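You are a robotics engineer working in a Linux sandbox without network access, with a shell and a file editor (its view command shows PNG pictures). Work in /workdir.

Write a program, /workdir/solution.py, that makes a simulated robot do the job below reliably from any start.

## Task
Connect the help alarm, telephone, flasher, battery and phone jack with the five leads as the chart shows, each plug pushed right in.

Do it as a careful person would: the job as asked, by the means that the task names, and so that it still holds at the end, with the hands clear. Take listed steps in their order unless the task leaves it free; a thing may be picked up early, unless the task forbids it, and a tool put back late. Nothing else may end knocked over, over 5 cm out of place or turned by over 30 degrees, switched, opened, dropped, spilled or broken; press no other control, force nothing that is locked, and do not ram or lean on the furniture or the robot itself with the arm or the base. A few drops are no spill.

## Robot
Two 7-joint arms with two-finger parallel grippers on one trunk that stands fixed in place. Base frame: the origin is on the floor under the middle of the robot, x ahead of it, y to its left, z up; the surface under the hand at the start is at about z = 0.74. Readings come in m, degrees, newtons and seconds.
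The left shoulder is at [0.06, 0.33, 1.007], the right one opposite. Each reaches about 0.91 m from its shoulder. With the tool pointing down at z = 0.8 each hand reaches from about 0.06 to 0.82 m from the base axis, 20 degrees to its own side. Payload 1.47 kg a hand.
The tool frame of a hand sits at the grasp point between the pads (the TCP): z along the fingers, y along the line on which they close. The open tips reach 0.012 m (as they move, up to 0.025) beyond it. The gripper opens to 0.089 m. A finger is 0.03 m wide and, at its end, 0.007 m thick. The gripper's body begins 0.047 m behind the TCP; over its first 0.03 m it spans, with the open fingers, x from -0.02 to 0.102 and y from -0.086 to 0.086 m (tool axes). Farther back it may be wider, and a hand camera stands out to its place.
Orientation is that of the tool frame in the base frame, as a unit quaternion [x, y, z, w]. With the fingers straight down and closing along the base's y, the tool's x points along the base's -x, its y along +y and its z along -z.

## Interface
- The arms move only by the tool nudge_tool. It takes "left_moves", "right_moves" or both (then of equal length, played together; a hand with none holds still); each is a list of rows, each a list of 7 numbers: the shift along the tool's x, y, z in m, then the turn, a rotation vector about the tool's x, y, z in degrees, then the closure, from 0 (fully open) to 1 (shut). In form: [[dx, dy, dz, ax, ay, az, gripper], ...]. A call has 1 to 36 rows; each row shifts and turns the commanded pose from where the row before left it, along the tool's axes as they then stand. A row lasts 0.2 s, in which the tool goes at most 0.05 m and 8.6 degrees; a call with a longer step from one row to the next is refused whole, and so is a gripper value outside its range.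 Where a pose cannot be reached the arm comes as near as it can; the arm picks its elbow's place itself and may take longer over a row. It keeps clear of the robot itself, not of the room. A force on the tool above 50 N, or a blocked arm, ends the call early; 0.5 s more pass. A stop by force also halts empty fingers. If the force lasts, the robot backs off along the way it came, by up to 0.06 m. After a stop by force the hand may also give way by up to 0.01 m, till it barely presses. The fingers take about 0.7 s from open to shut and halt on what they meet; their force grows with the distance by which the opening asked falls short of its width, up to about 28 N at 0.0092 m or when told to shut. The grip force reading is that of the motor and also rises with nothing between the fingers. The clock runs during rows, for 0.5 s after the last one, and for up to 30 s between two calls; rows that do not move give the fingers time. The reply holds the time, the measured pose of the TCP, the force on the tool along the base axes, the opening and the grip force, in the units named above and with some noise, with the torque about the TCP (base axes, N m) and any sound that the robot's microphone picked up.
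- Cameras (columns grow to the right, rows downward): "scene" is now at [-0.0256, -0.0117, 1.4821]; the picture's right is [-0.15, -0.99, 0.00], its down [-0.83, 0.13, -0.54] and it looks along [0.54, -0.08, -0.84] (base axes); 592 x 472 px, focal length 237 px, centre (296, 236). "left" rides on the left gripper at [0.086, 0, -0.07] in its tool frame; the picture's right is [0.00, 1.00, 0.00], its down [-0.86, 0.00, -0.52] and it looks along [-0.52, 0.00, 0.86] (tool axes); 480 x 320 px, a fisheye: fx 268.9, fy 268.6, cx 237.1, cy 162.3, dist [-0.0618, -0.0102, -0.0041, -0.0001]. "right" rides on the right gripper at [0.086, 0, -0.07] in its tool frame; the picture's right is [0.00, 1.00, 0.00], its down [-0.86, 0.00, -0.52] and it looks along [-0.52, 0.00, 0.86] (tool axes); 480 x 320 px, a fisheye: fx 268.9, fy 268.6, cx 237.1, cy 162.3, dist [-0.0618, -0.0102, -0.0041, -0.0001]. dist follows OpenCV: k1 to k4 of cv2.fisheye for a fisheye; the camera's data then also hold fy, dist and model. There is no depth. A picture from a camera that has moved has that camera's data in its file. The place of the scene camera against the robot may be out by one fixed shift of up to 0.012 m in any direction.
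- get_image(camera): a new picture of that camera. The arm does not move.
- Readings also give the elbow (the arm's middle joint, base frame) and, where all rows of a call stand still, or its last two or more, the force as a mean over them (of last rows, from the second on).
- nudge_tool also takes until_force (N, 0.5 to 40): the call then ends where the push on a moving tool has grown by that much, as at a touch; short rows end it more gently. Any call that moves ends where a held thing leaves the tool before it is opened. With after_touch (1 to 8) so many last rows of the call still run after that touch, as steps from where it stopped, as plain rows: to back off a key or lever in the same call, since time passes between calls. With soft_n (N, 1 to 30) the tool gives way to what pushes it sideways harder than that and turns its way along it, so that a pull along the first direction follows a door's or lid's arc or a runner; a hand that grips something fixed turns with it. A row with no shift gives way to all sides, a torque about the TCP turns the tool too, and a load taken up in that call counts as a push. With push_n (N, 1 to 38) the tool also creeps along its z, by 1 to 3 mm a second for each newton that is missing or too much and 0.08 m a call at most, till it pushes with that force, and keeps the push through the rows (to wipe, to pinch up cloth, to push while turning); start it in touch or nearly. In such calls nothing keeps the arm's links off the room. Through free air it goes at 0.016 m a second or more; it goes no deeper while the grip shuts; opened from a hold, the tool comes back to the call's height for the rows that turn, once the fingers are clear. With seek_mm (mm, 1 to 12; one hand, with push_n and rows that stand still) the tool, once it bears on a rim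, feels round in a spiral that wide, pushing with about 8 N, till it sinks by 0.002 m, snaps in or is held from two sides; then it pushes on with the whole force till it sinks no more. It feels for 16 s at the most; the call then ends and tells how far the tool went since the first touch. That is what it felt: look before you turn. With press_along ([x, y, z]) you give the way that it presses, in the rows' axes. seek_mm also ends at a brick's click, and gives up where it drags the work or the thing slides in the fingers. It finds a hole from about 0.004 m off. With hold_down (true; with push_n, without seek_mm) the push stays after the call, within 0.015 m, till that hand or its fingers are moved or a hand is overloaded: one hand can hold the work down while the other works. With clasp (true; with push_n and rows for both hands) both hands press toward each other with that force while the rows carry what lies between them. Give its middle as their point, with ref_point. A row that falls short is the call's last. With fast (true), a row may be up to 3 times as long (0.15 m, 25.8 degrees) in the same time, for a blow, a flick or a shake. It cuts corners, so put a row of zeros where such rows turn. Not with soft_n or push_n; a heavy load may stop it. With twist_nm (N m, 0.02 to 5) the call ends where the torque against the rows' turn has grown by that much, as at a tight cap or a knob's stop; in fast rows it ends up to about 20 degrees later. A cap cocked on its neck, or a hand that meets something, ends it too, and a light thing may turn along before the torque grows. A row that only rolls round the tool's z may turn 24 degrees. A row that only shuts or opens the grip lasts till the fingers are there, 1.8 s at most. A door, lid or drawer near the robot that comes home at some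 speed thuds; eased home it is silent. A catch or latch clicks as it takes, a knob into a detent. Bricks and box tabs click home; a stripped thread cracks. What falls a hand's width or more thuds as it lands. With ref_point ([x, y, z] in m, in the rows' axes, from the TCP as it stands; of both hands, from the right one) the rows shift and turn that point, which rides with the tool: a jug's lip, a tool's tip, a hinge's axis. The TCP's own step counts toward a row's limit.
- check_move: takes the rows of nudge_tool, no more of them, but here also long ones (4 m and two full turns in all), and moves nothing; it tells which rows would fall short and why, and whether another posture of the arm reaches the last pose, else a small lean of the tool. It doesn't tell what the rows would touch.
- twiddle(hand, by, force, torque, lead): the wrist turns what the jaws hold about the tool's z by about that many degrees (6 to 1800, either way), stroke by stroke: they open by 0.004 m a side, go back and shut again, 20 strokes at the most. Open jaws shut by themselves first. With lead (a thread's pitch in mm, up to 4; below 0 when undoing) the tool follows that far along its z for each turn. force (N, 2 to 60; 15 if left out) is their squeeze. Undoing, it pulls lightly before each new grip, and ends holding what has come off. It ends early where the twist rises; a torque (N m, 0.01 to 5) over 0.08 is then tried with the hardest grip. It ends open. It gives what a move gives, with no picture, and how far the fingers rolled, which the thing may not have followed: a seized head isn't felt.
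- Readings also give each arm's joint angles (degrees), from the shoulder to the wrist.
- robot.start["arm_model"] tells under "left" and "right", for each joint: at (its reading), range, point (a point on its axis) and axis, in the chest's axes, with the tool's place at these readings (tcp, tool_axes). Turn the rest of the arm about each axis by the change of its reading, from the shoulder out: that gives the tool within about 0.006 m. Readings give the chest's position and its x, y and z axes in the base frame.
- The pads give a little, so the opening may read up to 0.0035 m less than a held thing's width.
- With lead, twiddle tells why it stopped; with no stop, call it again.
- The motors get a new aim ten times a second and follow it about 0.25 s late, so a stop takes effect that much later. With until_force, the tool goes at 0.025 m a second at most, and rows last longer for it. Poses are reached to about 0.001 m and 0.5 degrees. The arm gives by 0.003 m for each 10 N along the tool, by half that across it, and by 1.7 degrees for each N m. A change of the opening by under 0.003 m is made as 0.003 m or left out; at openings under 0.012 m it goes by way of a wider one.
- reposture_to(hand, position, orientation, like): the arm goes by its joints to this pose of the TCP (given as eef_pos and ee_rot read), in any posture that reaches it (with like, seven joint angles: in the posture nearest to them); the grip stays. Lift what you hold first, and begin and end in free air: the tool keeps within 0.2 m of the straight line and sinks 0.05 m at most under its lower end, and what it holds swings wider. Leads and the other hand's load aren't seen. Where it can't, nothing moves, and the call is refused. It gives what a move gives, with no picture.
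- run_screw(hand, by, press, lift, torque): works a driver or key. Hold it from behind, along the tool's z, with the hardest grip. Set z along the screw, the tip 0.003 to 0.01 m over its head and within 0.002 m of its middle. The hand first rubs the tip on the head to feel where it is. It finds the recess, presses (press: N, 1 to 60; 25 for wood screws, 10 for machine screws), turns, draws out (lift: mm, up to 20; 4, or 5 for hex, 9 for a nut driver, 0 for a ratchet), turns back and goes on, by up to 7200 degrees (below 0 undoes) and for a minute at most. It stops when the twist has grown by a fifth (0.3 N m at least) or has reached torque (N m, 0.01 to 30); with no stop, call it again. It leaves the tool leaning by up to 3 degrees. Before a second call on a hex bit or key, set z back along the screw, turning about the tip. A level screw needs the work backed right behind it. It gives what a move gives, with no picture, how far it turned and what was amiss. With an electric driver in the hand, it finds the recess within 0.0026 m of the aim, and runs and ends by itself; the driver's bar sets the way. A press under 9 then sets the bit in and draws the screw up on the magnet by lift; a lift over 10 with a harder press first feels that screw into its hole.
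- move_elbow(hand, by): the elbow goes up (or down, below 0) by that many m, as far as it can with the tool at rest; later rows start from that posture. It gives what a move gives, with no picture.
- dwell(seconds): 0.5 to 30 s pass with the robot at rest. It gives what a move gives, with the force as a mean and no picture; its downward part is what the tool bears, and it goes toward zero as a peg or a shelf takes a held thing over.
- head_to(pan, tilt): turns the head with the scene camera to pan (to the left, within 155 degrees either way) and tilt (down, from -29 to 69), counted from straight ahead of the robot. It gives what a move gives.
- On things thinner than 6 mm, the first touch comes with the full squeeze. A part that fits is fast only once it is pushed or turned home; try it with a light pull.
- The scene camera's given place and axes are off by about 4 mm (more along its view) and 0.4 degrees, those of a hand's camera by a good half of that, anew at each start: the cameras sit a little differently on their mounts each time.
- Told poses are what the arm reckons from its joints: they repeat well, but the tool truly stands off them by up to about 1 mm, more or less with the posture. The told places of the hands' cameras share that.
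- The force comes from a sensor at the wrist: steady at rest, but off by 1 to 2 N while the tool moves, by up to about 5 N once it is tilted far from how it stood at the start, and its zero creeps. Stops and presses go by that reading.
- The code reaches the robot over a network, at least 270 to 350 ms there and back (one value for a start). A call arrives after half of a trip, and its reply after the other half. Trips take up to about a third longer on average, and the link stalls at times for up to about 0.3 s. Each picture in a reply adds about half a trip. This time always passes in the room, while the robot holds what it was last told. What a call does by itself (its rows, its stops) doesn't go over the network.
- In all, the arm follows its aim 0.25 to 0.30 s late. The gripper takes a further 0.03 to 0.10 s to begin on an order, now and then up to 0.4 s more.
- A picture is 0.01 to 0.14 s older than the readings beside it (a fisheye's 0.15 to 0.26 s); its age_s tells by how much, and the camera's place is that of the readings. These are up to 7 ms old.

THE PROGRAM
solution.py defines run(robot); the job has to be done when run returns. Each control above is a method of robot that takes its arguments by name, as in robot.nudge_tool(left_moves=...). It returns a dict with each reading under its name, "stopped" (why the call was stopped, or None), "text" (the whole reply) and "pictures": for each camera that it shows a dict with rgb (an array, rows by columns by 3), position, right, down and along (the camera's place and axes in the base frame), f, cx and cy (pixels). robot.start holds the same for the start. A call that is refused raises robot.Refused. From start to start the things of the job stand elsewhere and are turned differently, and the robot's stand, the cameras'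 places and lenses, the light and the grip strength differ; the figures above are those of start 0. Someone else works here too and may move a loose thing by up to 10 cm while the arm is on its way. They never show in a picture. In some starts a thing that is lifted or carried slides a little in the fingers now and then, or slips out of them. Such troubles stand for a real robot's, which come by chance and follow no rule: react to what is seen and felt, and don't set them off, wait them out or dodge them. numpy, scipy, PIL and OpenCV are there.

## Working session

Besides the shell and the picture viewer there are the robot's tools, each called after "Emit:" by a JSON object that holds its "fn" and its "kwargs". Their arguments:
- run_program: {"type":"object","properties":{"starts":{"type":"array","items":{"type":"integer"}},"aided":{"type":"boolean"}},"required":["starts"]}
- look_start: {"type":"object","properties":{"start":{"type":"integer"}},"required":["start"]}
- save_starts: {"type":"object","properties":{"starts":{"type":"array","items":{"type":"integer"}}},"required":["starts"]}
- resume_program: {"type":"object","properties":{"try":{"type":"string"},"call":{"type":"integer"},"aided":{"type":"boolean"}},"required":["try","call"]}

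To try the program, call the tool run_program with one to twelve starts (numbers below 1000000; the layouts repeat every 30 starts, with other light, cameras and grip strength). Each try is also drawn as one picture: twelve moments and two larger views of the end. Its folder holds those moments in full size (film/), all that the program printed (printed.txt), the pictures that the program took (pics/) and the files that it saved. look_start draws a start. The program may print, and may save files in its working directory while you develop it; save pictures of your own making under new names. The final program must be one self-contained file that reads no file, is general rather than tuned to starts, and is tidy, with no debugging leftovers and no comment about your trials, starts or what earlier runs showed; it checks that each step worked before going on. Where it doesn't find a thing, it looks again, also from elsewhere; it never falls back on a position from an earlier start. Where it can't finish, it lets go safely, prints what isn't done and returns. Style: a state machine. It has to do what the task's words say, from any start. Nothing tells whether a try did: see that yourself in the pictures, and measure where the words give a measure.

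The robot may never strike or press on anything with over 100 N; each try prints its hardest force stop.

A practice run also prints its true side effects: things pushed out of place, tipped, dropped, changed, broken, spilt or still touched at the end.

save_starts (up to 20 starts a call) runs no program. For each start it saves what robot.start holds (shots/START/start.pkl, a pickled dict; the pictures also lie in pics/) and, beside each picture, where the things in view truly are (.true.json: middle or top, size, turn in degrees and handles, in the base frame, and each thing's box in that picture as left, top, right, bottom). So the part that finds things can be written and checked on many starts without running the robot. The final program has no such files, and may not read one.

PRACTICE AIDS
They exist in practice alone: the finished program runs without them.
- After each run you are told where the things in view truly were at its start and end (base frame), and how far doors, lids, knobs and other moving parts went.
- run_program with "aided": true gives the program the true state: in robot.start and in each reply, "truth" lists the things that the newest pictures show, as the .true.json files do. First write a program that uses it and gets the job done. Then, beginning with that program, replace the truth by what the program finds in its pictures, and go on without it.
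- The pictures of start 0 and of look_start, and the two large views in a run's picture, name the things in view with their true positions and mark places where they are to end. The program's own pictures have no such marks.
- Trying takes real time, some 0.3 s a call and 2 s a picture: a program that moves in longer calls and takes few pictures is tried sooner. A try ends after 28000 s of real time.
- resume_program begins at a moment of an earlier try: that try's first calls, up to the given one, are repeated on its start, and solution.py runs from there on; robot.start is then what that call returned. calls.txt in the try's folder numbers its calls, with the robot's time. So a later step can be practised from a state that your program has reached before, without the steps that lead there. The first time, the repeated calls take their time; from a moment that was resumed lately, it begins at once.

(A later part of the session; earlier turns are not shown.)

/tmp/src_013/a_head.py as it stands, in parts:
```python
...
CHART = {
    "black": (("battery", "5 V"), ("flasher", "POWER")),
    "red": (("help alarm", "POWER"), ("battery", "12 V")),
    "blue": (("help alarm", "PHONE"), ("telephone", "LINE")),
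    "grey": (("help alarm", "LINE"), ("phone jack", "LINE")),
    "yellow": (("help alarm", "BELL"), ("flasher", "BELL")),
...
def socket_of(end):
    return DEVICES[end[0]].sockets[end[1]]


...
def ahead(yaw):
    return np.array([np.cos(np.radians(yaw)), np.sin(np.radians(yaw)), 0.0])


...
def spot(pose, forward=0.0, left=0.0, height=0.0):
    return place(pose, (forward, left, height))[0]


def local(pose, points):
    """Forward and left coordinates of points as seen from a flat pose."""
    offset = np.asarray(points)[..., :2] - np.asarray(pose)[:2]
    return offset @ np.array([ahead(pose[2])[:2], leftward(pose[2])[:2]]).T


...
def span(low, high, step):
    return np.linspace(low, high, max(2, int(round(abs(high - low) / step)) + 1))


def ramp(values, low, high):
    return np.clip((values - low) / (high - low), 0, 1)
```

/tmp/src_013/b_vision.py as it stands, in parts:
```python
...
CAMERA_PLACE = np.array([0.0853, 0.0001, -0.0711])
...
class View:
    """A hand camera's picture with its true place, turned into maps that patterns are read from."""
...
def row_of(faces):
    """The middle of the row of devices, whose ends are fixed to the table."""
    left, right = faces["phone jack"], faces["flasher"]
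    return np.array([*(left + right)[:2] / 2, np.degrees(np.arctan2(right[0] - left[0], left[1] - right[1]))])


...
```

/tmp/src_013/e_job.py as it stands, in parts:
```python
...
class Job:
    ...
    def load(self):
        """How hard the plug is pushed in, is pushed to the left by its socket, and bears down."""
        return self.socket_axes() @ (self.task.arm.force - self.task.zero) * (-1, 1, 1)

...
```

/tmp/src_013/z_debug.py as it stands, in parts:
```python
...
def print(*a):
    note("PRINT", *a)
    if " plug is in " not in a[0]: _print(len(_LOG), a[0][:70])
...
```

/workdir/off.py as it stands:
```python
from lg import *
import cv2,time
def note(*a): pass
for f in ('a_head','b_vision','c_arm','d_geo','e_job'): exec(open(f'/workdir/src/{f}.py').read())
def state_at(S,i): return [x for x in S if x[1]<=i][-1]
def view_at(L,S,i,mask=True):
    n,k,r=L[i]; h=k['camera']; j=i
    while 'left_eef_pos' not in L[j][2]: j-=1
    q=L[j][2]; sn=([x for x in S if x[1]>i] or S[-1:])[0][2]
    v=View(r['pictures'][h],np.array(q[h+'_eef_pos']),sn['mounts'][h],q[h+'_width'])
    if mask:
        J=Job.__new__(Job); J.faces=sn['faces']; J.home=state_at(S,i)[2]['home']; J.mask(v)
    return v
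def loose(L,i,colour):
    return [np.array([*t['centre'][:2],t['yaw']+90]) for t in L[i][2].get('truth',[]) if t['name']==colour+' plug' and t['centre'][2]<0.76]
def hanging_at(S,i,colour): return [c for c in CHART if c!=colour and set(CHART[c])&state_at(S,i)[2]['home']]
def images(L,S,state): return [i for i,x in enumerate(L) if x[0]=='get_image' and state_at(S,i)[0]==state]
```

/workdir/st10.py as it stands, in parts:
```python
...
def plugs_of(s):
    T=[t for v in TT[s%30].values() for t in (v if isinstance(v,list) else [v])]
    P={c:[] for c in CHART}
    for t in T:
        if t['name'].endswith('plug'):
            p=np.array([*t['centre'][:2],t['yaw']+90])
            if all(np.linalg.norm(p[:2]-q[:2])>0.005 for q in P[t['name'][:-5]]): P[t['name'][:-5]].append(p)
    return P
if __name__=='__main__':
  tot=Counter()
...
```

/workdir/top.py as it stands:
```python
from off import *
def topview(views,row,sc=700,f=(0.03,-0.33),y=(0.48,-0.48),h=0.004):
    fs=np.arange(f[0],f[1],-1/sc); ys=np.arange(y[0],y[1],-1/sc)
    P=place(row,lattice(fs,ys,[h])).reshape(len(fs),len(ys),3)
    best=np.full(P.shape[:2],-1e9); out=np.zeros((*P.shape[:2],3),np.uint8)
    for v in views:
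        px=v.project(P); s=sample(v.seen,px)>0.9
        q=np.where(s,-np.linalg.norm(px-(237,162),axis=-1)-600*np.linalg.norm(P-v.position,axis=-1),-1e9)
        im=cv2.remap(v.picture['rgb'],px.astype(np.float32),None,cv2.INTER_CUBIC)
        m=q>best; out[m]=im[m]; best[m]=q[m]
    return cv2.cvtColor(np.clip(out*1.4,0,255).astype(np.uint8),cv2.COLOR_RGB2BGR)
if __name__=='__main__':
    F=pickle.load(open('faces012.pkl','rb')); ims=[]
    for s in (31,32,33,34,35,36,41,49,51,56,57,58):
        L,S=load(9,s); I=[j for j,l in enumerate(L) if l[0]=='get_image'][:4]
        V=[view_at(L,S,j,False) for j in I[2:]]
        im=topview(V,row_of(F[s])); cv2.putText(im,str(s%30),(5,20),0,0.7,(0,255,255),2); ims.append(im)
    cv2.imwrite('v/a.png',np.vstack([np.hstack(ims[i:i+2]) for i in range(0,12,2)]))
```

View /workdir/v/a.png

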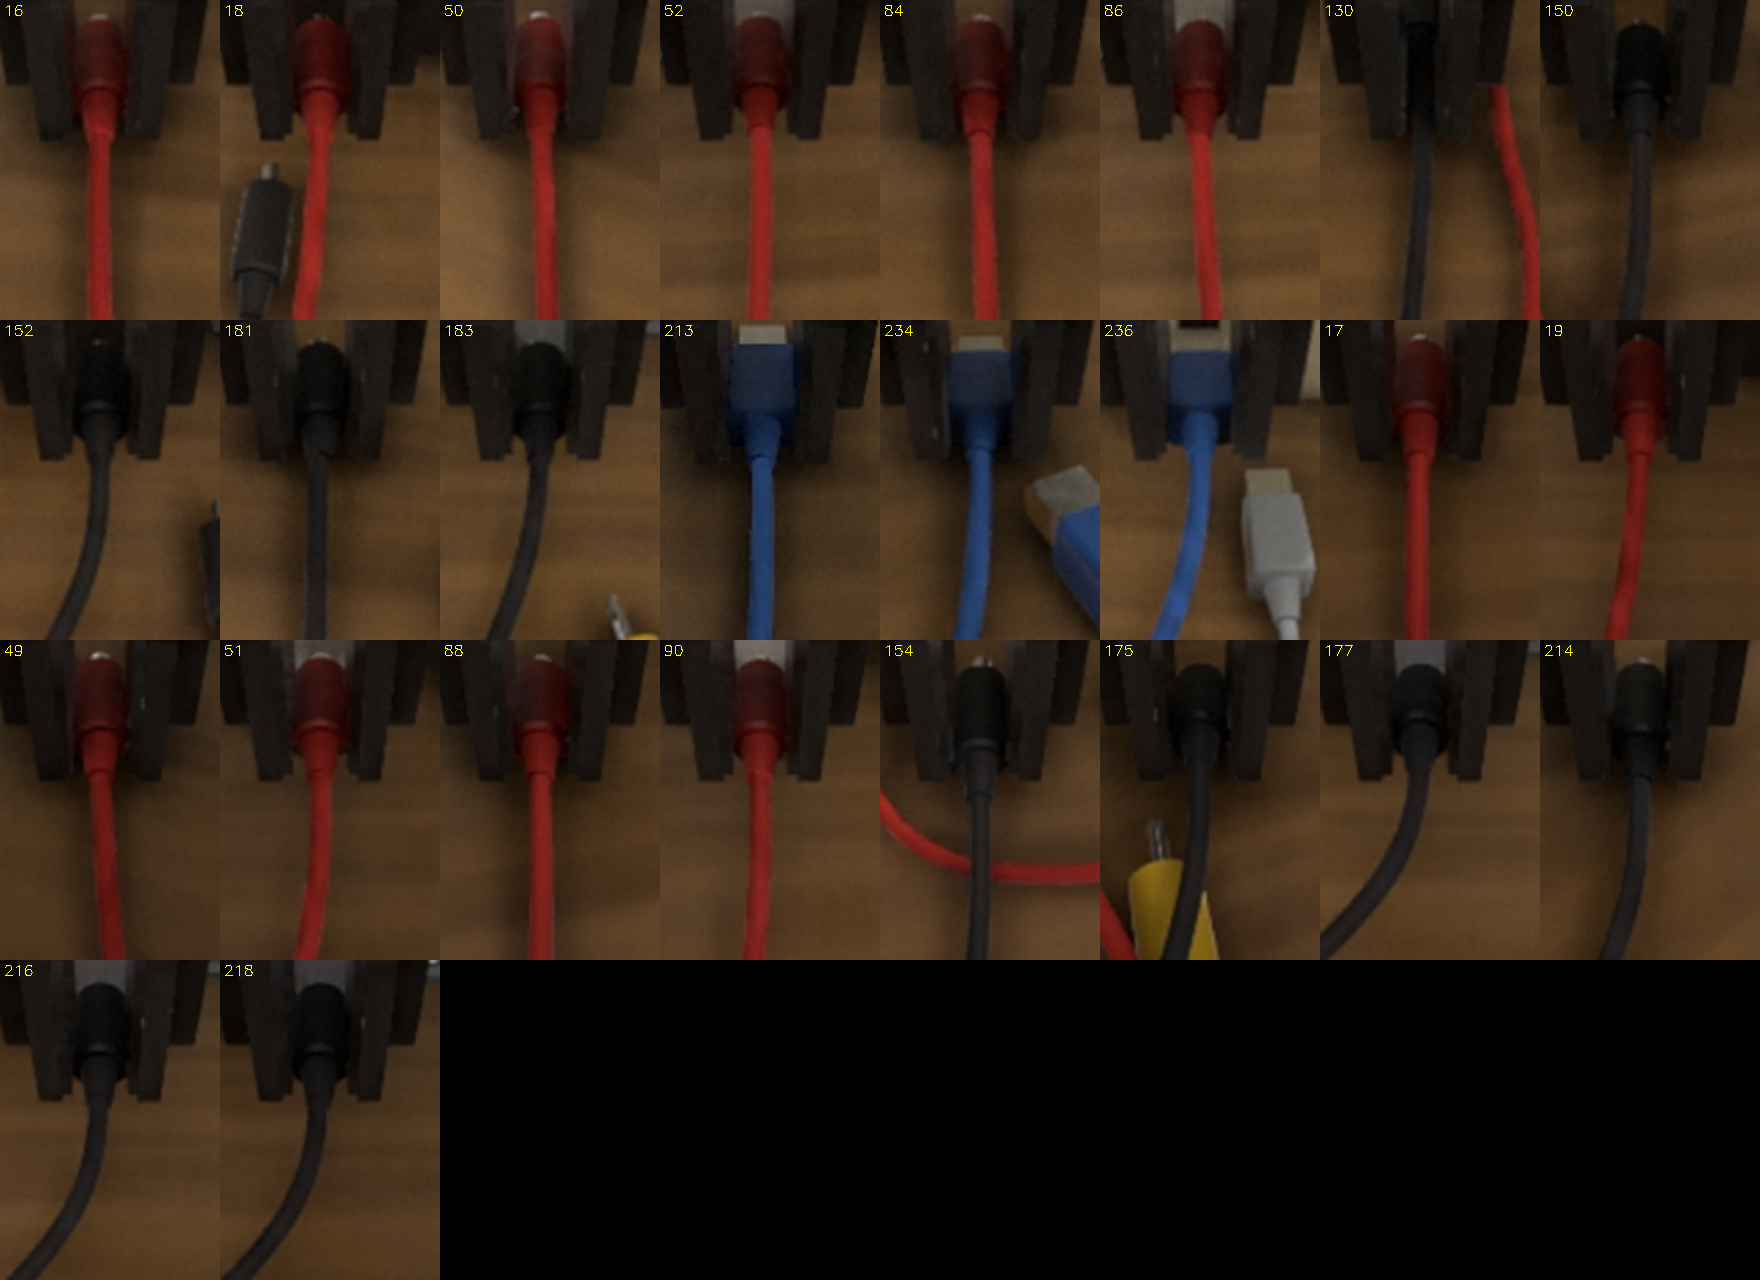

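```bash
cd /workdir; cat data.py | head -30; python3 - <<'E'
import pickle
d=pickle.load(open('runs/009_start31/log.pkl','rb'))
for i,(n,k,r) in enumerate(d): print(i,n,k.get('camera'),r.get('left_eef_pos'),r.get('right_eef_pos'))
E
```

```text
import pickle, glob, numpy as np
from cam import *
from scipy.spatial.transform import Rotation as Rot
np.set_printoptions(suppress=True,precision=3,linewidth=170)
SEG,T,KEY=pickle.load(open('cal.pkl','rb'))
NOMP=np.array([.0853,.0001,-.0711])
def pics009():
    out=[]
    for d in sorted(glob.glob('runs/009_*')):
        s=int(d.split('start')[1]); L=pickle.load(open(d+'/log.pkl','rb')); last=L[0][2]; tr={}
        for n,k,r in L:
            for t in r.get('truth',[]): tr[(t['name'],tuple(t['centre']))]=t
        i=0
        for n,k,r in L:
            if 'left_eef_pos' in r: last=r
            if n=='get_image' and k['camera']!='scene':
                h=k['camera']; R=Rot.from_quat(last[h+'_ee_rot']).as_matrix(); p=np.array(last[h+'_eef_pos'])
                t=np.median([x for x,kk in zip(T,KEY) if kk==(s,h)],0)[:3]
                pic=dict(r['pictures'][h]); pic['position']=p+R@(NOMP+t)
                out.append(dict(s=s,h=h,pose='ABC'[i//2],cam=Cam(pic),truth=list(tr.values()),p=p,R=R,pic=pic)); i+=1
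    return out
RM=np.array([[0,-.8561,-.5168],[1,0,0],[0,-.5168,.8561]])
def calcam(f,s,h):
    c=load(f); R=c.R@RM.T; t=np.median([x for x,kk in zip(T,KEY) if kk==(s,h)],0)[:3]
    told={'left':[.0853,.0001,-.0712],'right':[.0852,.0005,-.0702]}[h]
    c.p=c.p+R@(NOMP+t-told); return c
0 start None [0.3554, 0.1644, 1.0969] [0.4234, -0.1866, 1.0492]
1 reposture_to None [0.3553, 0.1645, 1.0969] [0.4999, -0.1898, 0.9998]
2 nudge_tool None [0.4998, 0.1904, 1.0001] [0.4999, -0.1901, 1.0]
3 get_image left None None
4 get_image right None None
5 get_image scene None None
6 nudge_tool None [0.4606, 0.1892, 0.97] [0.4605, -0.1894, 0.9704]
7 get_image left None None
8 get_image right None None
9 nudge_tool None [0.4992, 0.2504, 0.9201] [0.4993, -0.1003, 0.9197]
10 get_image left None None
11 get_image right None None
```

```bash
cd /workdir; python3 - <<'E'
from top import *
F=pickle.load(open('faces012.pkl','rb')); ims=[]
for s in (31,32,33,34,35,36,41,49,51,56,57,58):
    L=pickle.load(open(f'runs/009_start{s}/log.pkl','rb'))
    V=[View(L[j][2]['pictures'][h],np.array(L[q][2][h+'_eef_pos']),CAMERA_PLACE,0.089) for j,q,h in ((7,6,'left'),(8,6,'right'),(3,2,'left'),(4,2,'right'))]
    im=topview(V,row_of(F[s])); cv2.putText(im,str(s%30),(5,20),0,0.7,(0,255,255),2); ims.append(im)
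    row=row_of(F[s])
    for c,ends in CHART.items():
        for e in ends:
            f,y=local(row,spot(F[s][e[0]],0,socket_of(e).side)); cv2.circle(im,(int((0.48-y)*700),int((0.03-f)*700)),6,dict(red=(0,0,255),blue=(255,0,0),yellow=(0,255,255),black=(0,0,0),grey=(200,255,200))[c],-1)
cv2.imwrite('v/a.png',np.vstack([np.hstack(ims[i:i+2]) for i in range(0,12,2)]))
E
```

```text
Traceback (most recent call last):
  File "<stdin>", line 5, in <module>
KeyError: 'left'
```

View /workdir/v/a.png

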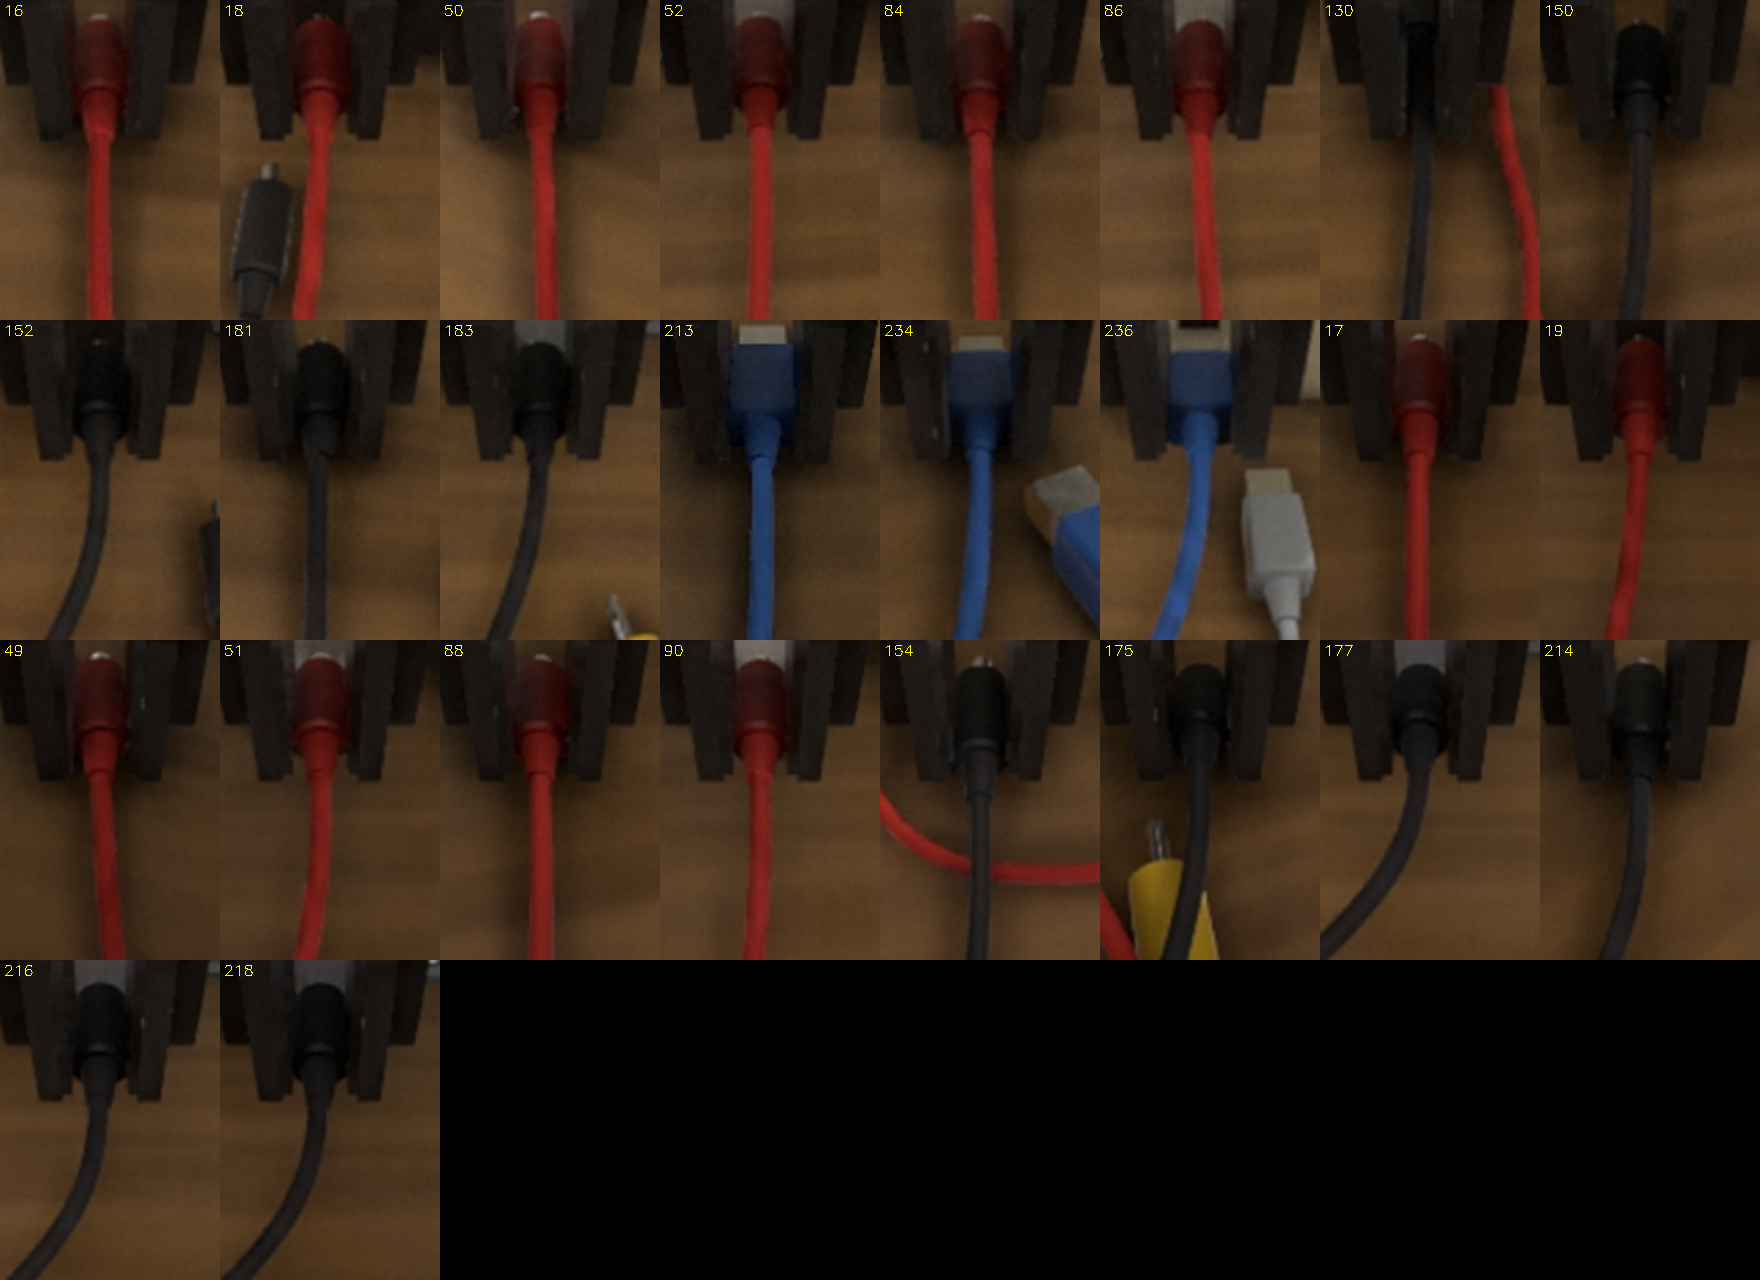

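```bash
cd /workdir; rm v/a.png; python3 - <<'E'
from top import *
F=pickle.load(open('faces012.pkl','rb')); ims=[]
for s in (31,32,33,34,35,36,41,49,51,56,57,58):
    L=pickle.load(open(f'runs/009_start{s}/log.pkl','rb')); V=[]
    for n,k,r in L:
        if 'left_eef_pos' in r: last=r
        if n=='get_image' and k['camera']!='scene': h=k['camera']; V.append(View(r['pictures'][h],np.array(last[h+'_eef_pos']),CAMERA_PLACE,0.089))
    im=topview(V[:4],row_of(F[s])); cv2.putText(im,str(s%30),(5,20),0,0.7,(0,255,255),2); ims.append(im)
    row=row_of(F[s])
    for c,ends in CHART.items():
        for e in ends:
            f,y=local(row,spot(F[s][e[0]],0,socket_of(e).side)); cv2.circle(im,(int((0.48-y)*700),int((0.03-f)*700)),6,dict(red=(0,0,255),blue=(255,0,0),yellow=(0,255,255),black=(0,0,0),grey=(200,255,200))[c],-1)
cv2.imwrite('v/a.png',np.vstack([np.hstack(ims[i:i+2]) for i in range(0,12,2)]))
E
ls -la v/a.png
```

```text
-rw-r--r-- 1 agent agent 2371464 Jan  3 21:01 v/a.png
```

View /workdir/v/a.png

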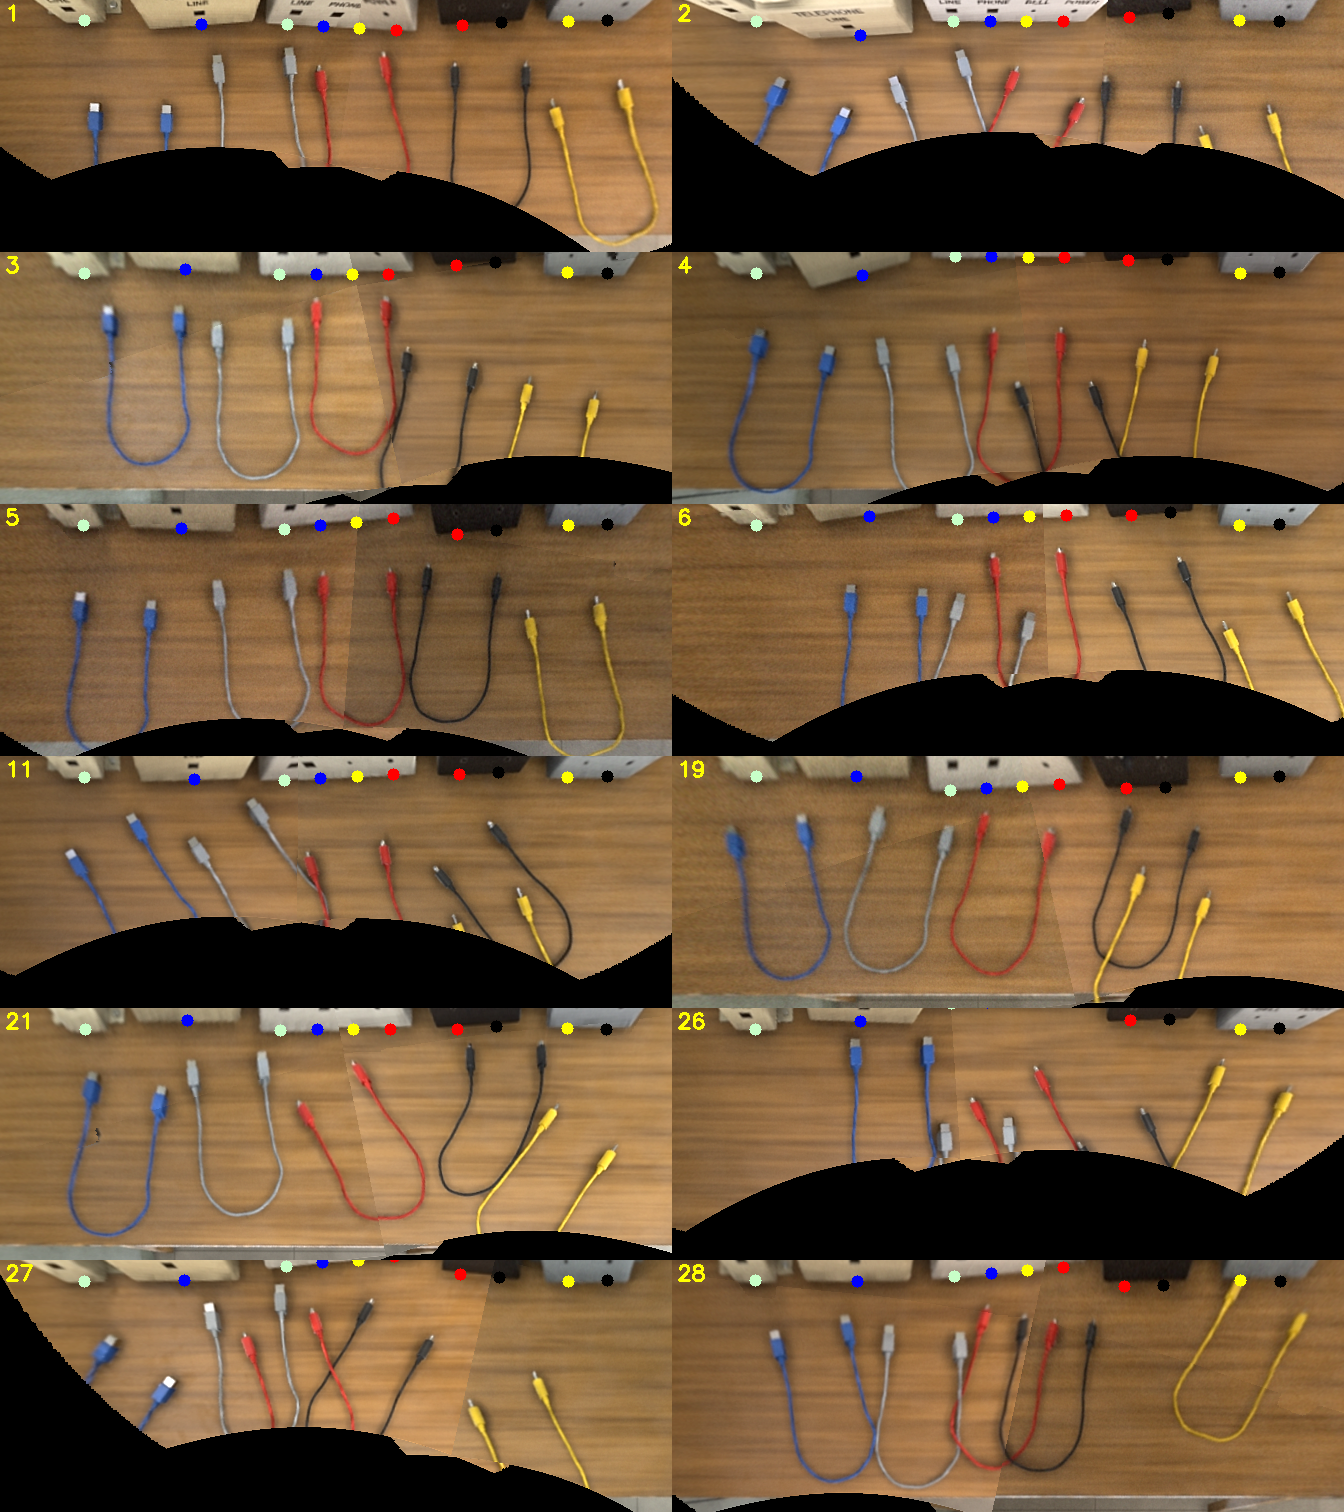

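```bash
cd /workdir; for r in "13 87" "13 88" "13 92" "12 62" "12 63"; do echo == $r; python3 nt.py $r | awk '/^HOVER/{h=$8" "$9$10$11} /    push/{sub(/    push/,""); gsub(/ \| /," "); gsub(/,-?[0-9]+,/,","); if(h!=p) printf "\n%s:", h; p=h; printf "%s ;", $0} /^(REGRIP|BACK_OFF)/{printf " %s",$1}' | sed -E 's/\[help//; s/-0( |$)/0 /g' | cut -c1-230; echo; done
```

```text
== 13 87

black [flasherPOWER]right: -3.4:-0,0 2.1:1,0 3.4:3,0 5.4:7,1 6.9:11,3 10.2:8,0* 11.0:13,2* 11.5:19,3* ;
black [battery5V]: -2.7:0,0 2.0:0,0 3.6:1,-1 ; 5.9:2,0 7.4:7,1 9.1:8,0 11.8:8,0* 12.4:13,3* ;
red [battery12V]: -3.4:0,0 1.9:1,1 3.3:3,1 4.9:5,2 ; 6.8:7,1 8.2:10,2 10.7:11,1* 10.9:16,3* ;
red alarmPOWER]: -3.1:0,0 2.1:0,1 3.1:3,1 5.0:7,3 ; 6.5:8,1 7.0:13,2 8.4:17,2 11.8:16,1 14.0:16,1* 17.1:17,1* 20.2:17,1* 22.4:17,-1* ;
blue [telephoneLINE]left: -2.9:-0,0 2.2:0,0 3.5:1,0 5.5:4,-1 8.2:6,3 10.0:10,6 13.8:10,7* 13.9:16,10* ;
blue alarmPHONE]: -2.5:0,0 2.3:1,0 3.6:1,-2 ; 5.7:3,-1 8.2:5,1 9.5:9,2 11.7:11,2 12.0:16,4 14.4:15,2* 14.7:20,2* ;
yellow [flasherBELL]right: -2.8:-0,0 2.0:0,0 3.7:1,-1 6.5:3,0 8.9:4,1 10.1:7,1 12.9:8,1 15.1:11,2* 15.2:17,3* ;
yellow alarmBELL]: -3.1:-0,0 1.7:0,0 3.8:2,1 ; 5.8:5,1 7.7:5,0 9.1:10,2 10.4:15,2 11.5:20,3 15.5:15,-1* 17.8:17,-1* 19.9:18,-0* 22.7:20,0* ;

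== 13 88

black [flasherPOWER]right: -2.9:0,0 1.0:3,1 2.5:6,2 3.6:7,1 4.7:13,3 5.8:17,2 9.6:14,0* 10.0:21,1* ;
black [battery5V]: -3.0:-0,0 2.3:0,0 3.9:2,1 4.9:5,2 ; 6.6:8,1 7.1:15,3 8.0:22,4 9.5:25,4 12.6:23,1 14.1:24,2* 16.9:24,-0* 19.5:25,-1* 21.1:28,1* ;
red [battery12V]: -3.0:0,0 2.0:-0,0 3.8:2,1 ; 5.4:4,1 6.5:8,1 7.9:14,3 10.8:14,2 12.2:16,1* 12.7:23,4* ;
red alarmPOWER]: -3.4:-0,0 2.0:0,-1 4.2:2,0 ; 5.9:4,0 7.5:9,2 10.3:9,0* 11.8:12,1* 12.0:20,4* ;
blue alarmPHONE]: -3.2:0,0 2.0:0,-1 2.8:3,0 4.7:5,2 ; 7.3:4,1 7.9:8,3 8.9:11,2 11.3:12,1 13.4:12,1* 13.5:17,2* ;
blue [telephoneLINE]left: -3.2:0,0 2.5:1,0 3.4:3,1 6.3:4,1 7.4:8,4 10.0:12,7 13.0:13,8* 13.1:19,12* ;
grey [phonejackLINE]: -2.7:-0,0 2.0:0,0 3.5:1,-1 6.1:3,0 7.9:5,1 9.6:8,2 12.3:9,1 14.1:10,0* 14.2:16,3* ;
grey alarmLINE]: -3.3:0,0 2.9:-0,0 4.6:-0,0 ; 6.8:0,1 8.4:4,3 8.8:11,4 8.9:17,7 9.0:22,8 12.5:20,4 14.4:21,3 18.3:18,0 21.3:19,0 22.9:20,0 ; REGRIP 25.4:22,1 ; BACK_OFF 8.0:1,-1 ;
yellow alarmBELL]: -3.6:0,0 1.9:1,-1 3.6:1,-2 ; 5.5:3,-2 8.1:4,-1 9.6:8,0 9.9:11,1 11.2:16,3 14.6:12,0* 15.4:18,2* 15.6:21,2* ;
yellow [flasherBELL]right: -3.5:0,0 1.7:2,1 3.9:2,1 6.2:3,1 7.7:9,2 8.5:14,2 10.1:19,2 14.6:14,-1* 14.7:22,2* ;

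== 13 92

black [flasherPOWER]right: -2.6:-0,0 2.0:2,1 2.8:4,1 3.1:6,0 4.9:10,2 5.8:15,5 6.6:19,4 10.8:14,0* 10.9:22,4* ;
black [battery5V]: -2.5:-0,0 1.1:1,0 2.8:4,1 3.9:5,1 5.0:8,1 ; 6.4:11,2 7.2:16,2 11.0:13,-1* 11.1:21,3* ;
red [battery12V]: -2.8:-0,0 1.5:1,-1 2.6:3,-2 4.2:6,1 ; 5.6:7,1 6.3:13,4 7.3:16,4 10.9:14,1* 11.0:18,1* ;
red alarmPOWER]: -3.7:0,0 1.9:1,-1 2.9:3,0 3.9:6,3 ; 5.5:9,5 6.0:13,6 6.9:16,6 7.5:19,5 11.0:17,2* 13.5:16,1* 16.6:17,1* 19.7:16,-1* ;
blue alarmPHONE]: -2.7:0,0 1.8:0,0 3.6:1,1 ; 5.8:3,0 7.8:6,2 8.3:10,2 9.3:12,2 10.2:18,4 10.3:21,4 10.5:26,4 16.1:21,0 16.2:26,2 20.2:23,-1* 20.6:29,4* ;
grey alarmLINE]: -2.3:-0,0 1.8:0,0 3.4:0,-1 ; 6.6:0,-1 7.8:4,1 9.3:7,3 11.7:9,2 14.4:8,1* 14.6:15,3* ;
yellow [flasherBELL]right: -3.1:0,0 1.5:2,-1 2.6:3,-2 4.0:4,0 6.5:7,2 7.9:11,3 9.5:13,2 11.6:13,1* 13.0:18,3* ;
yellow alarmBELL]: -2.4:-0,0 1.5:-0,0 3.2:0,0 ; 5.6:3,0 6.5:7,3 9.7:6,1 9.9:8,1 11.0:13,2 11.4:17,2 12.3:20,3 17.7:15,-1* 18.2:20,1* ;
blue [telephoneLINE]left: -2.5:0,0 1.9:1,1 2.7:4,2 3.5:6,3 6.3:8,5 6.6:14,8 9.0:17,11 13.6:15,12* 14.1:20,14* ;

== 12 62

black [battery5V]: -3.0:0,0 1.9:-0,0 3.9:1,0 5.7:3,1 7.0:6,1 8.5:10,3 10.7:11,2 12.9:11,-0* 13.2:16,2* ;
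black [flasherPOWER]right: -3.3:0,0 1.7:1,-1 3.0:3,1 4.3:6,2 5.5:8,2 6.7:12,4 7.4:16,5 11.0:12,-0* 11.5:19,4* ;
red alarmPOWER]: -3.4:-0,0 1.8:1,1 3.2:2,-1 ; 5.2:4,0 6.3:8,2 8.6:8,1 10.9:9,1* 11.0:14,2* ;
red [battery12V]: -2.7:-0,0 1.8:-0,0 2.9:2,0 4.1:5,1 5.8:8,3 6.5:12,3 7.4:15,3 8.4:18,3 12.6:17,3* 14.6:16,1* 17.5:17,3* 20.6:17,3* ;
blue [telephoneLINE]left: -2.7:0,0 2.1:1,-1 3.3:2,1 5.7:3,0 7.7:6,2 10.5:8,5 13.0:10,6* 13.1:18,11* ;
blue alarmPHONE]: -2.1:0,0 1.9:0,0 3.6:1,1 5.0:4,1 7.4:4,1 8.6:8,4 10.4:11,6 12.8:11,7 15.6:11,9 17.5:13,10* 17.6:18,13* ;
grey alarmLINE]: -3.3:0,0 2.1:0,0 3.6:2,-1 6.4:5,1 8.0:8,6 9.5:12,10 12.6:14,12 18.7:8,9 18.7:15,16 19.1:22,22 ; REGRIP 26.9:9,14 9.5:0,0 9.6:6,3 9.7:15,10 16.8:7,8 16.8:16,16 17.1:24,23 ; REGRIP 24.6:13,14 9.5:0,0 9.7:6,3 9.8:15,
yellow [flasherBELL]right: -2.8:-0,0 1.7:1,0 2.7:3,1 3.2:5,0 6.3:5,1 7.7:9,1 8.4:13,3 11.5:13,1* 12.4:16,1* 12.8:21,3* ;
yellow alarmBELL]: -3.2:-0,0 1.9:-0,0 3.7:1,-2 4.9:4,-1 8.3:5,1 ; 10.2:10,4 10.5:14,5 11.2:18,4 15.2:15,2* 16.3:17,1* 20.3:17,-1* 22.7:17,-0* ;

== 12 63

black [battery5V]: -2.7:-0,0 2.3:0,0 3.3:2,1 4.6:5,1 6.2:8,2 7.0:11,2 10.4:13,3 11.8:13,1* 12.0:17,2* ;
black [flasherPOWER]right: -2.5:0,0 2.4:1,0 3.7:3,0 5.0:6,1 6.1:9,2 7.2:12,4 10.9:11,1* 11.4:15,1* ;
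red alarmPOWER]: -3.2:0,0 1.5:1,0 2.7:3,1 3.9:6,2 ; 5.5:8,4 6.1:12,5 6.7:15,5 10.5:12,2* 11.2:16,2* ;
blue [telephoneLINE]left: -3.0:0,0 1.5:1,-1 2.7:3,-2 5.9:4,0 7.1:8,2 8.5:14,6 12.5:13,8* 12.7:21,12* ;
grey alarmLINE]: -3.5:0,0 2.2:-0,0 3.8:2,1 5.2:5,2 8.1:8,4 9.7:13,8 15.4:11,10* 16.4:14,11* 22.9:8,11* 23.0:17,16* ;
grey [phonejackLINE]: -2.2:0,0 1.3:0,0 3.1:2,0 4.7:5,0 7.6:6,1 8.7:11,1 10.0:14,3 13.8:11,0* 13.9:19,3* ;
yellow [flasherBELL]right: -3.2:0,0 2.6:0,-1 4.3:2,0 6.3:3,1 8.5:5,0 9.7:9,2 11.6:11,3 14.3:10,1* 14.9:16,3* ;
yellow alarmBELL]: -3.2:-0,0 1.9:1,-2 3.2:3,-1 6.3:3,1 7.3:6,2 8.9:10,5 11.7:10,4* 13.4:12,5* 16.1:12,5* 18.7:11,4* ;
```

```bash
cd /workdir; cat > st11.py <<'E'
from st10 import *
from functools import lru_cache
def cord_between(a,b):
    t=np.linspace(0,1,40)[:,None,None]; h=span(0.0,0.3,0.01)[:,None]
    A,B=spot(a,-0.023)[:2],spot(b,-0.023)[:2]
    C=(1-t)**2*((1+2*t)*A-3*t*h*ahead(a[2])[:2])+t*t*((3-2*t)*B-3*(1-t)*h*ahead(b[2])[:2])
    return C[:,np.abs(np.linalg.norm(np.diff(C,axis=0),axis=2).sum(0)-0.41).argmin()]
if __name__=='__main__':
  tot=Counter()
  for s,f in F.items():
    if s>60: continue
    row=row_of(f); Y=lambda p: local(row,p)[1]; P=plugs_of(s)
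    seat=lambda e: np.array([*spot(f[e[0]],-0.013,socket_of(e).side)[:2],f[e[0]][2]])
    pp={c:sorted(P[c],key=Y) for c in CHART}; ss={c:sorted((seat(e) for e in CHART[c]),key=Y) for c in CHART}
    ALL=[(c,i) for c in CHART for i in (0,1)]
    @lru_cache(None)
    def harm(c,i,done):
        cord=cord_between(ss[c][i],ss[c][1-i] if (c,1-i) in done else pp[c][1-i]); h=0; over=0
        for o,j in ALL:
            if (o,j) in done or (o,j)==(c,i): continue
            d=np.linalg.norm((cord[:16] if o==c else cord)-spot(pp[o][j],-0.008)[:2],axis=1).min(); h+=ramp(d,0.045,0.02)
            lo,hi=sorted((Y(pp[c][i]),Y(ss[c][i]))); over+=(lo<Y(pp[o][j])<hi)*(3 if o==c else 1)
        return h,over,abs(Y(pp[c][i])-Y(ss[c][i]))
    def own(c,i,done): return (c,1-i) not in done and (1 if i else -1)*(Y(ss[c][i])-Y(pp[c][1-i]))<0.06
    W=np.array([1,0.3,0.5])
    @lru_cache(None)
    def togo(done): return min([harm(*m,done)@W+togo(done|{m}) for m in ALL if m not in done],default=0)
    def sim(mode):
        done=frozenset(); seq=[]; H=np.zeros(3)
        while len(done)<10:
            def rank(m):
                h=harm(*m,done)
                return [(list(CHART).index(m[0]),own(*m,done),h[2]),(h[0]+h[1]>0.2,list(CHART).index(m[0]),own(*m,done),h[2]),h@W,h@W*1.05+togo(done|{m})][mode]
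            m=min([m for m in ALL if m not in done],key=rank); h=harm(*m,done); H+=h
            seq.append({'black':'k'}.get(m[0],m[0][0])+'RL'[m[1]]+'*'*round(h[0])); done|={m}
        return H[:2],' '.join(seq)
    R=[sim(m) for m in range(4)]
    for m in range(4): tot[m]+=R[m][0]
    print(s%30,*[r[0].round(1) for r in R],R[2][1],'|',R[3][1])
  print(dict(tot))
E
python3 st11.py
```

```text
1 [2.6 3. ] [2.2 2. ] [1.8 3. ] [1.5 3. ] gR kL* rR rL bR yL kR* yR gL bL | gR kL* rR rL bR gL bL kR* yL yR
2 [5.2 4. ] [2.2 2. ] [4.2 3. ] [2.2 2. ] gR yR bR bL* gL rL* rR kL* kR* yL | gR yR kR* kL* rR rL yL bR bL gL
3 [4.6 4. ] [2.2 2. ] [2.5 6. ] [2.2 2. ] gR yR rR kL rL* bR bL gL kR* yL | gR yR kR* kL* rR rL yL bR bL gL
4 [5.8 6. ] [2.9 4. ] [2.9 4. ] [3.2 2. ] gR yR kR kL rR yL rL bR* bL* gL | gR yR kR rR* yL kL rL bR* bL* gL
5 [5.5 4. ] [2.6 2. ] [1.1 4. ] [0.7 4. ] gR yR rR rL yL kR kL bR* bL gL | gR yR rR yL kR kL rL bR* bL gL
6 [2.9 3. ] [2.9 3. ] [3.4 4. ] [2.7 3. ] bL yR* kR kL yL* rR* rL bR gL gR | bL gR* kL** rR rL bR gL yL yR kR
11 [3. 5.] [0.5 3. ] [0.5 3. ] [0.5 3. ] yR kR kL rR yL rL gR bR gL bL | yR kR kL rR yL rL gR bR gL bL
19 [6.2 4. ] [1.4 2. ] [1.4 2. ] [1. 2.] yR gR gL kL* kR rR yL rL bR bL | yR kL* kR rR yL rL gR bR gL bL
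21 [2.3 4. ] [2.3 3. ] [2.6 3. ] [2.3 2. ] gR kR yR* kL rR rL yL bR bL* gL | yR* kR kL rR rL gR yL bR bL* gL
26 [4.6 3. ] [4.6 3. ] [1.6 3. ] [1. 4.] yR kR kL bL* gL gR* rR rL bR yL | yR kR kL gL bL gR* rR rL bR yL
27 [0.5 6. ] [0.3 3. ] [0.7 3. ] [0.3 3. ] yR gR kR kL yL rR rL bR bL gL | yR kR kL yL rR gR rL bR bL gL
28 [4.6 4. ] [3.5 3. ] [2.7 6. ] [1.9 3. ] gR* rR kL rL* bR bL gL yR* kR yL | gR* rR yR* kR kL rL yL bR bL gL
{0: array([47.9178, 50.    ]), 1: array([27.6672, 32.    ]), 2: array([25.37, 44.  ]), 3: array([19.4182, 33.    ])}
```

```bash
cd /workdir; python3 - <<'E'
from off import *
for run,s in ((11,31),(11,34),(10,0),(10,31),(10,34)):
    L,S=load(run,s)
    for n,i,sn in S:
        if n=='carry' and sn['task']['grip'][1]!=0:
            j=i-1
            while 'left_eef_pos' not in L[j][2]: j-=1
            print(run,s,i,sn['task']['colour'],sn['task']['grip'],L[j][2][sn['task']['arm']+'_width'])
F=pickle.load(open('faces012.pkl','rb'))
print({s%30:row_of(f).round(2).tolist() for s,f in F.items()})
E
head -c 600 runs/013_start87/calls.txt; grep -h "do not hold" runs/01[23]*/notes.txt | awk '{print $(NF-4),$(NF-1)}' | sort | uniq -c | sort -rn | head -20; cat st7.py | head -30
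```

```text
11 31 131 black (0, -0.023, 0.004, 0.018) 0.0084
11 34 155 black (0, 0.002, 0.0045, 0.025) 0.0129
10 31 175 black (0, -0.023, 0.004, 0.018) 0.0084
10 34 116 black (0, 0.002, 0.0045, 0.025) 0.0129
{1: [0.56, 0.03, 8.37], 2: [0.51, 0.14, 3.83], 3: [0.67, 0.03, -12.91], 4: [0.64, 0.01, -7.01], 5: [0.64, 0.03, 4.18], 6: [0.57, 0.05, -2.16], 11: [0.56, -0.06, 0.27], 19: [0.69, 0.02, -12.62], 21: [0.68, 0.0, -12.09], 26: [0.53, -0.08, -3.85], 27: [0.56, 0.21, 12.43], 28: [0.69, 0.05, 12.16]}
1 2.2 s reposture_to
2 4.3 s reposture_to
3 5.9 s nudge_tool
4 6.2 s get_image
5 6.8 s get_image
6 9.1 s nudge_tool
7 9.4 s get_image
8 9.9 s get_image
9 13.7 s reposture_to
10 20.7 s reposture_to
11 22.3 s nudge_tool
12 22.6 s get_image
13 23.2 s get_image
14 25.6 s nudge_tool
15 25.8 s get_image
16 26.3 s get_image
17 36.7 s reposture_to
18 39.5 s reposture_to
19 41.2 s nudge_tool
20 44.7 s nudge_tool
21 45.0 s get_image
22 48.9 s nudge_tool
23 51.3 s nudge_tool
24 53.2 s nudge_tool
25 53.5 s get_image
26 55.3 s nudge_tool
27 70.0 s nudge_tool
28 70.3 s get_image
29 72.6 s nudge_tool
30 74.4from st1 import *
exec(open('src/d_geo.py').read().replace('(28, 40, 52)','(28, 40, 52, 60)').replace('(-68 * side, -58 * side)','(-68 * side, -58 * side, -45 * side)'))
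F=pickle.load(open('faces012.pkl','rb'))
def tryit(face,n,lab,h):
    r=''.join('%d'%min(9,2*c) if c<99 else '-' for c in [CH[h].plan(r)[1] for r in press_routes(face,DEVICES[n],DEVICES[n].sockets[lab],1 if h=='left' else -1)])
    return ' '.join(r[i:i+3] for i in range(0,12,3))
for s in (57,58): print(s,tryit(F[s]['help alarm'],'help alarm','LINE','right'))
for p in ([.70,.20,0],[.70,.2,20],[.70,.2,-15],[.62,.24,20],[.72,.1,0],[.72,.1,20]): print(p,tryit(np.array(p),'help alarm','LINE','right'))
for s in range(30):
    P=[t['centre'][:2] for t in (TT[s] if isinstance(TT[s],list) else sum([v if isinstance(v,list) else [v] for v in TT[s].values()],[])) if 'plug' in t['name']]
    print(s,np.round(np.mean(P,0),2),end='; ')
```

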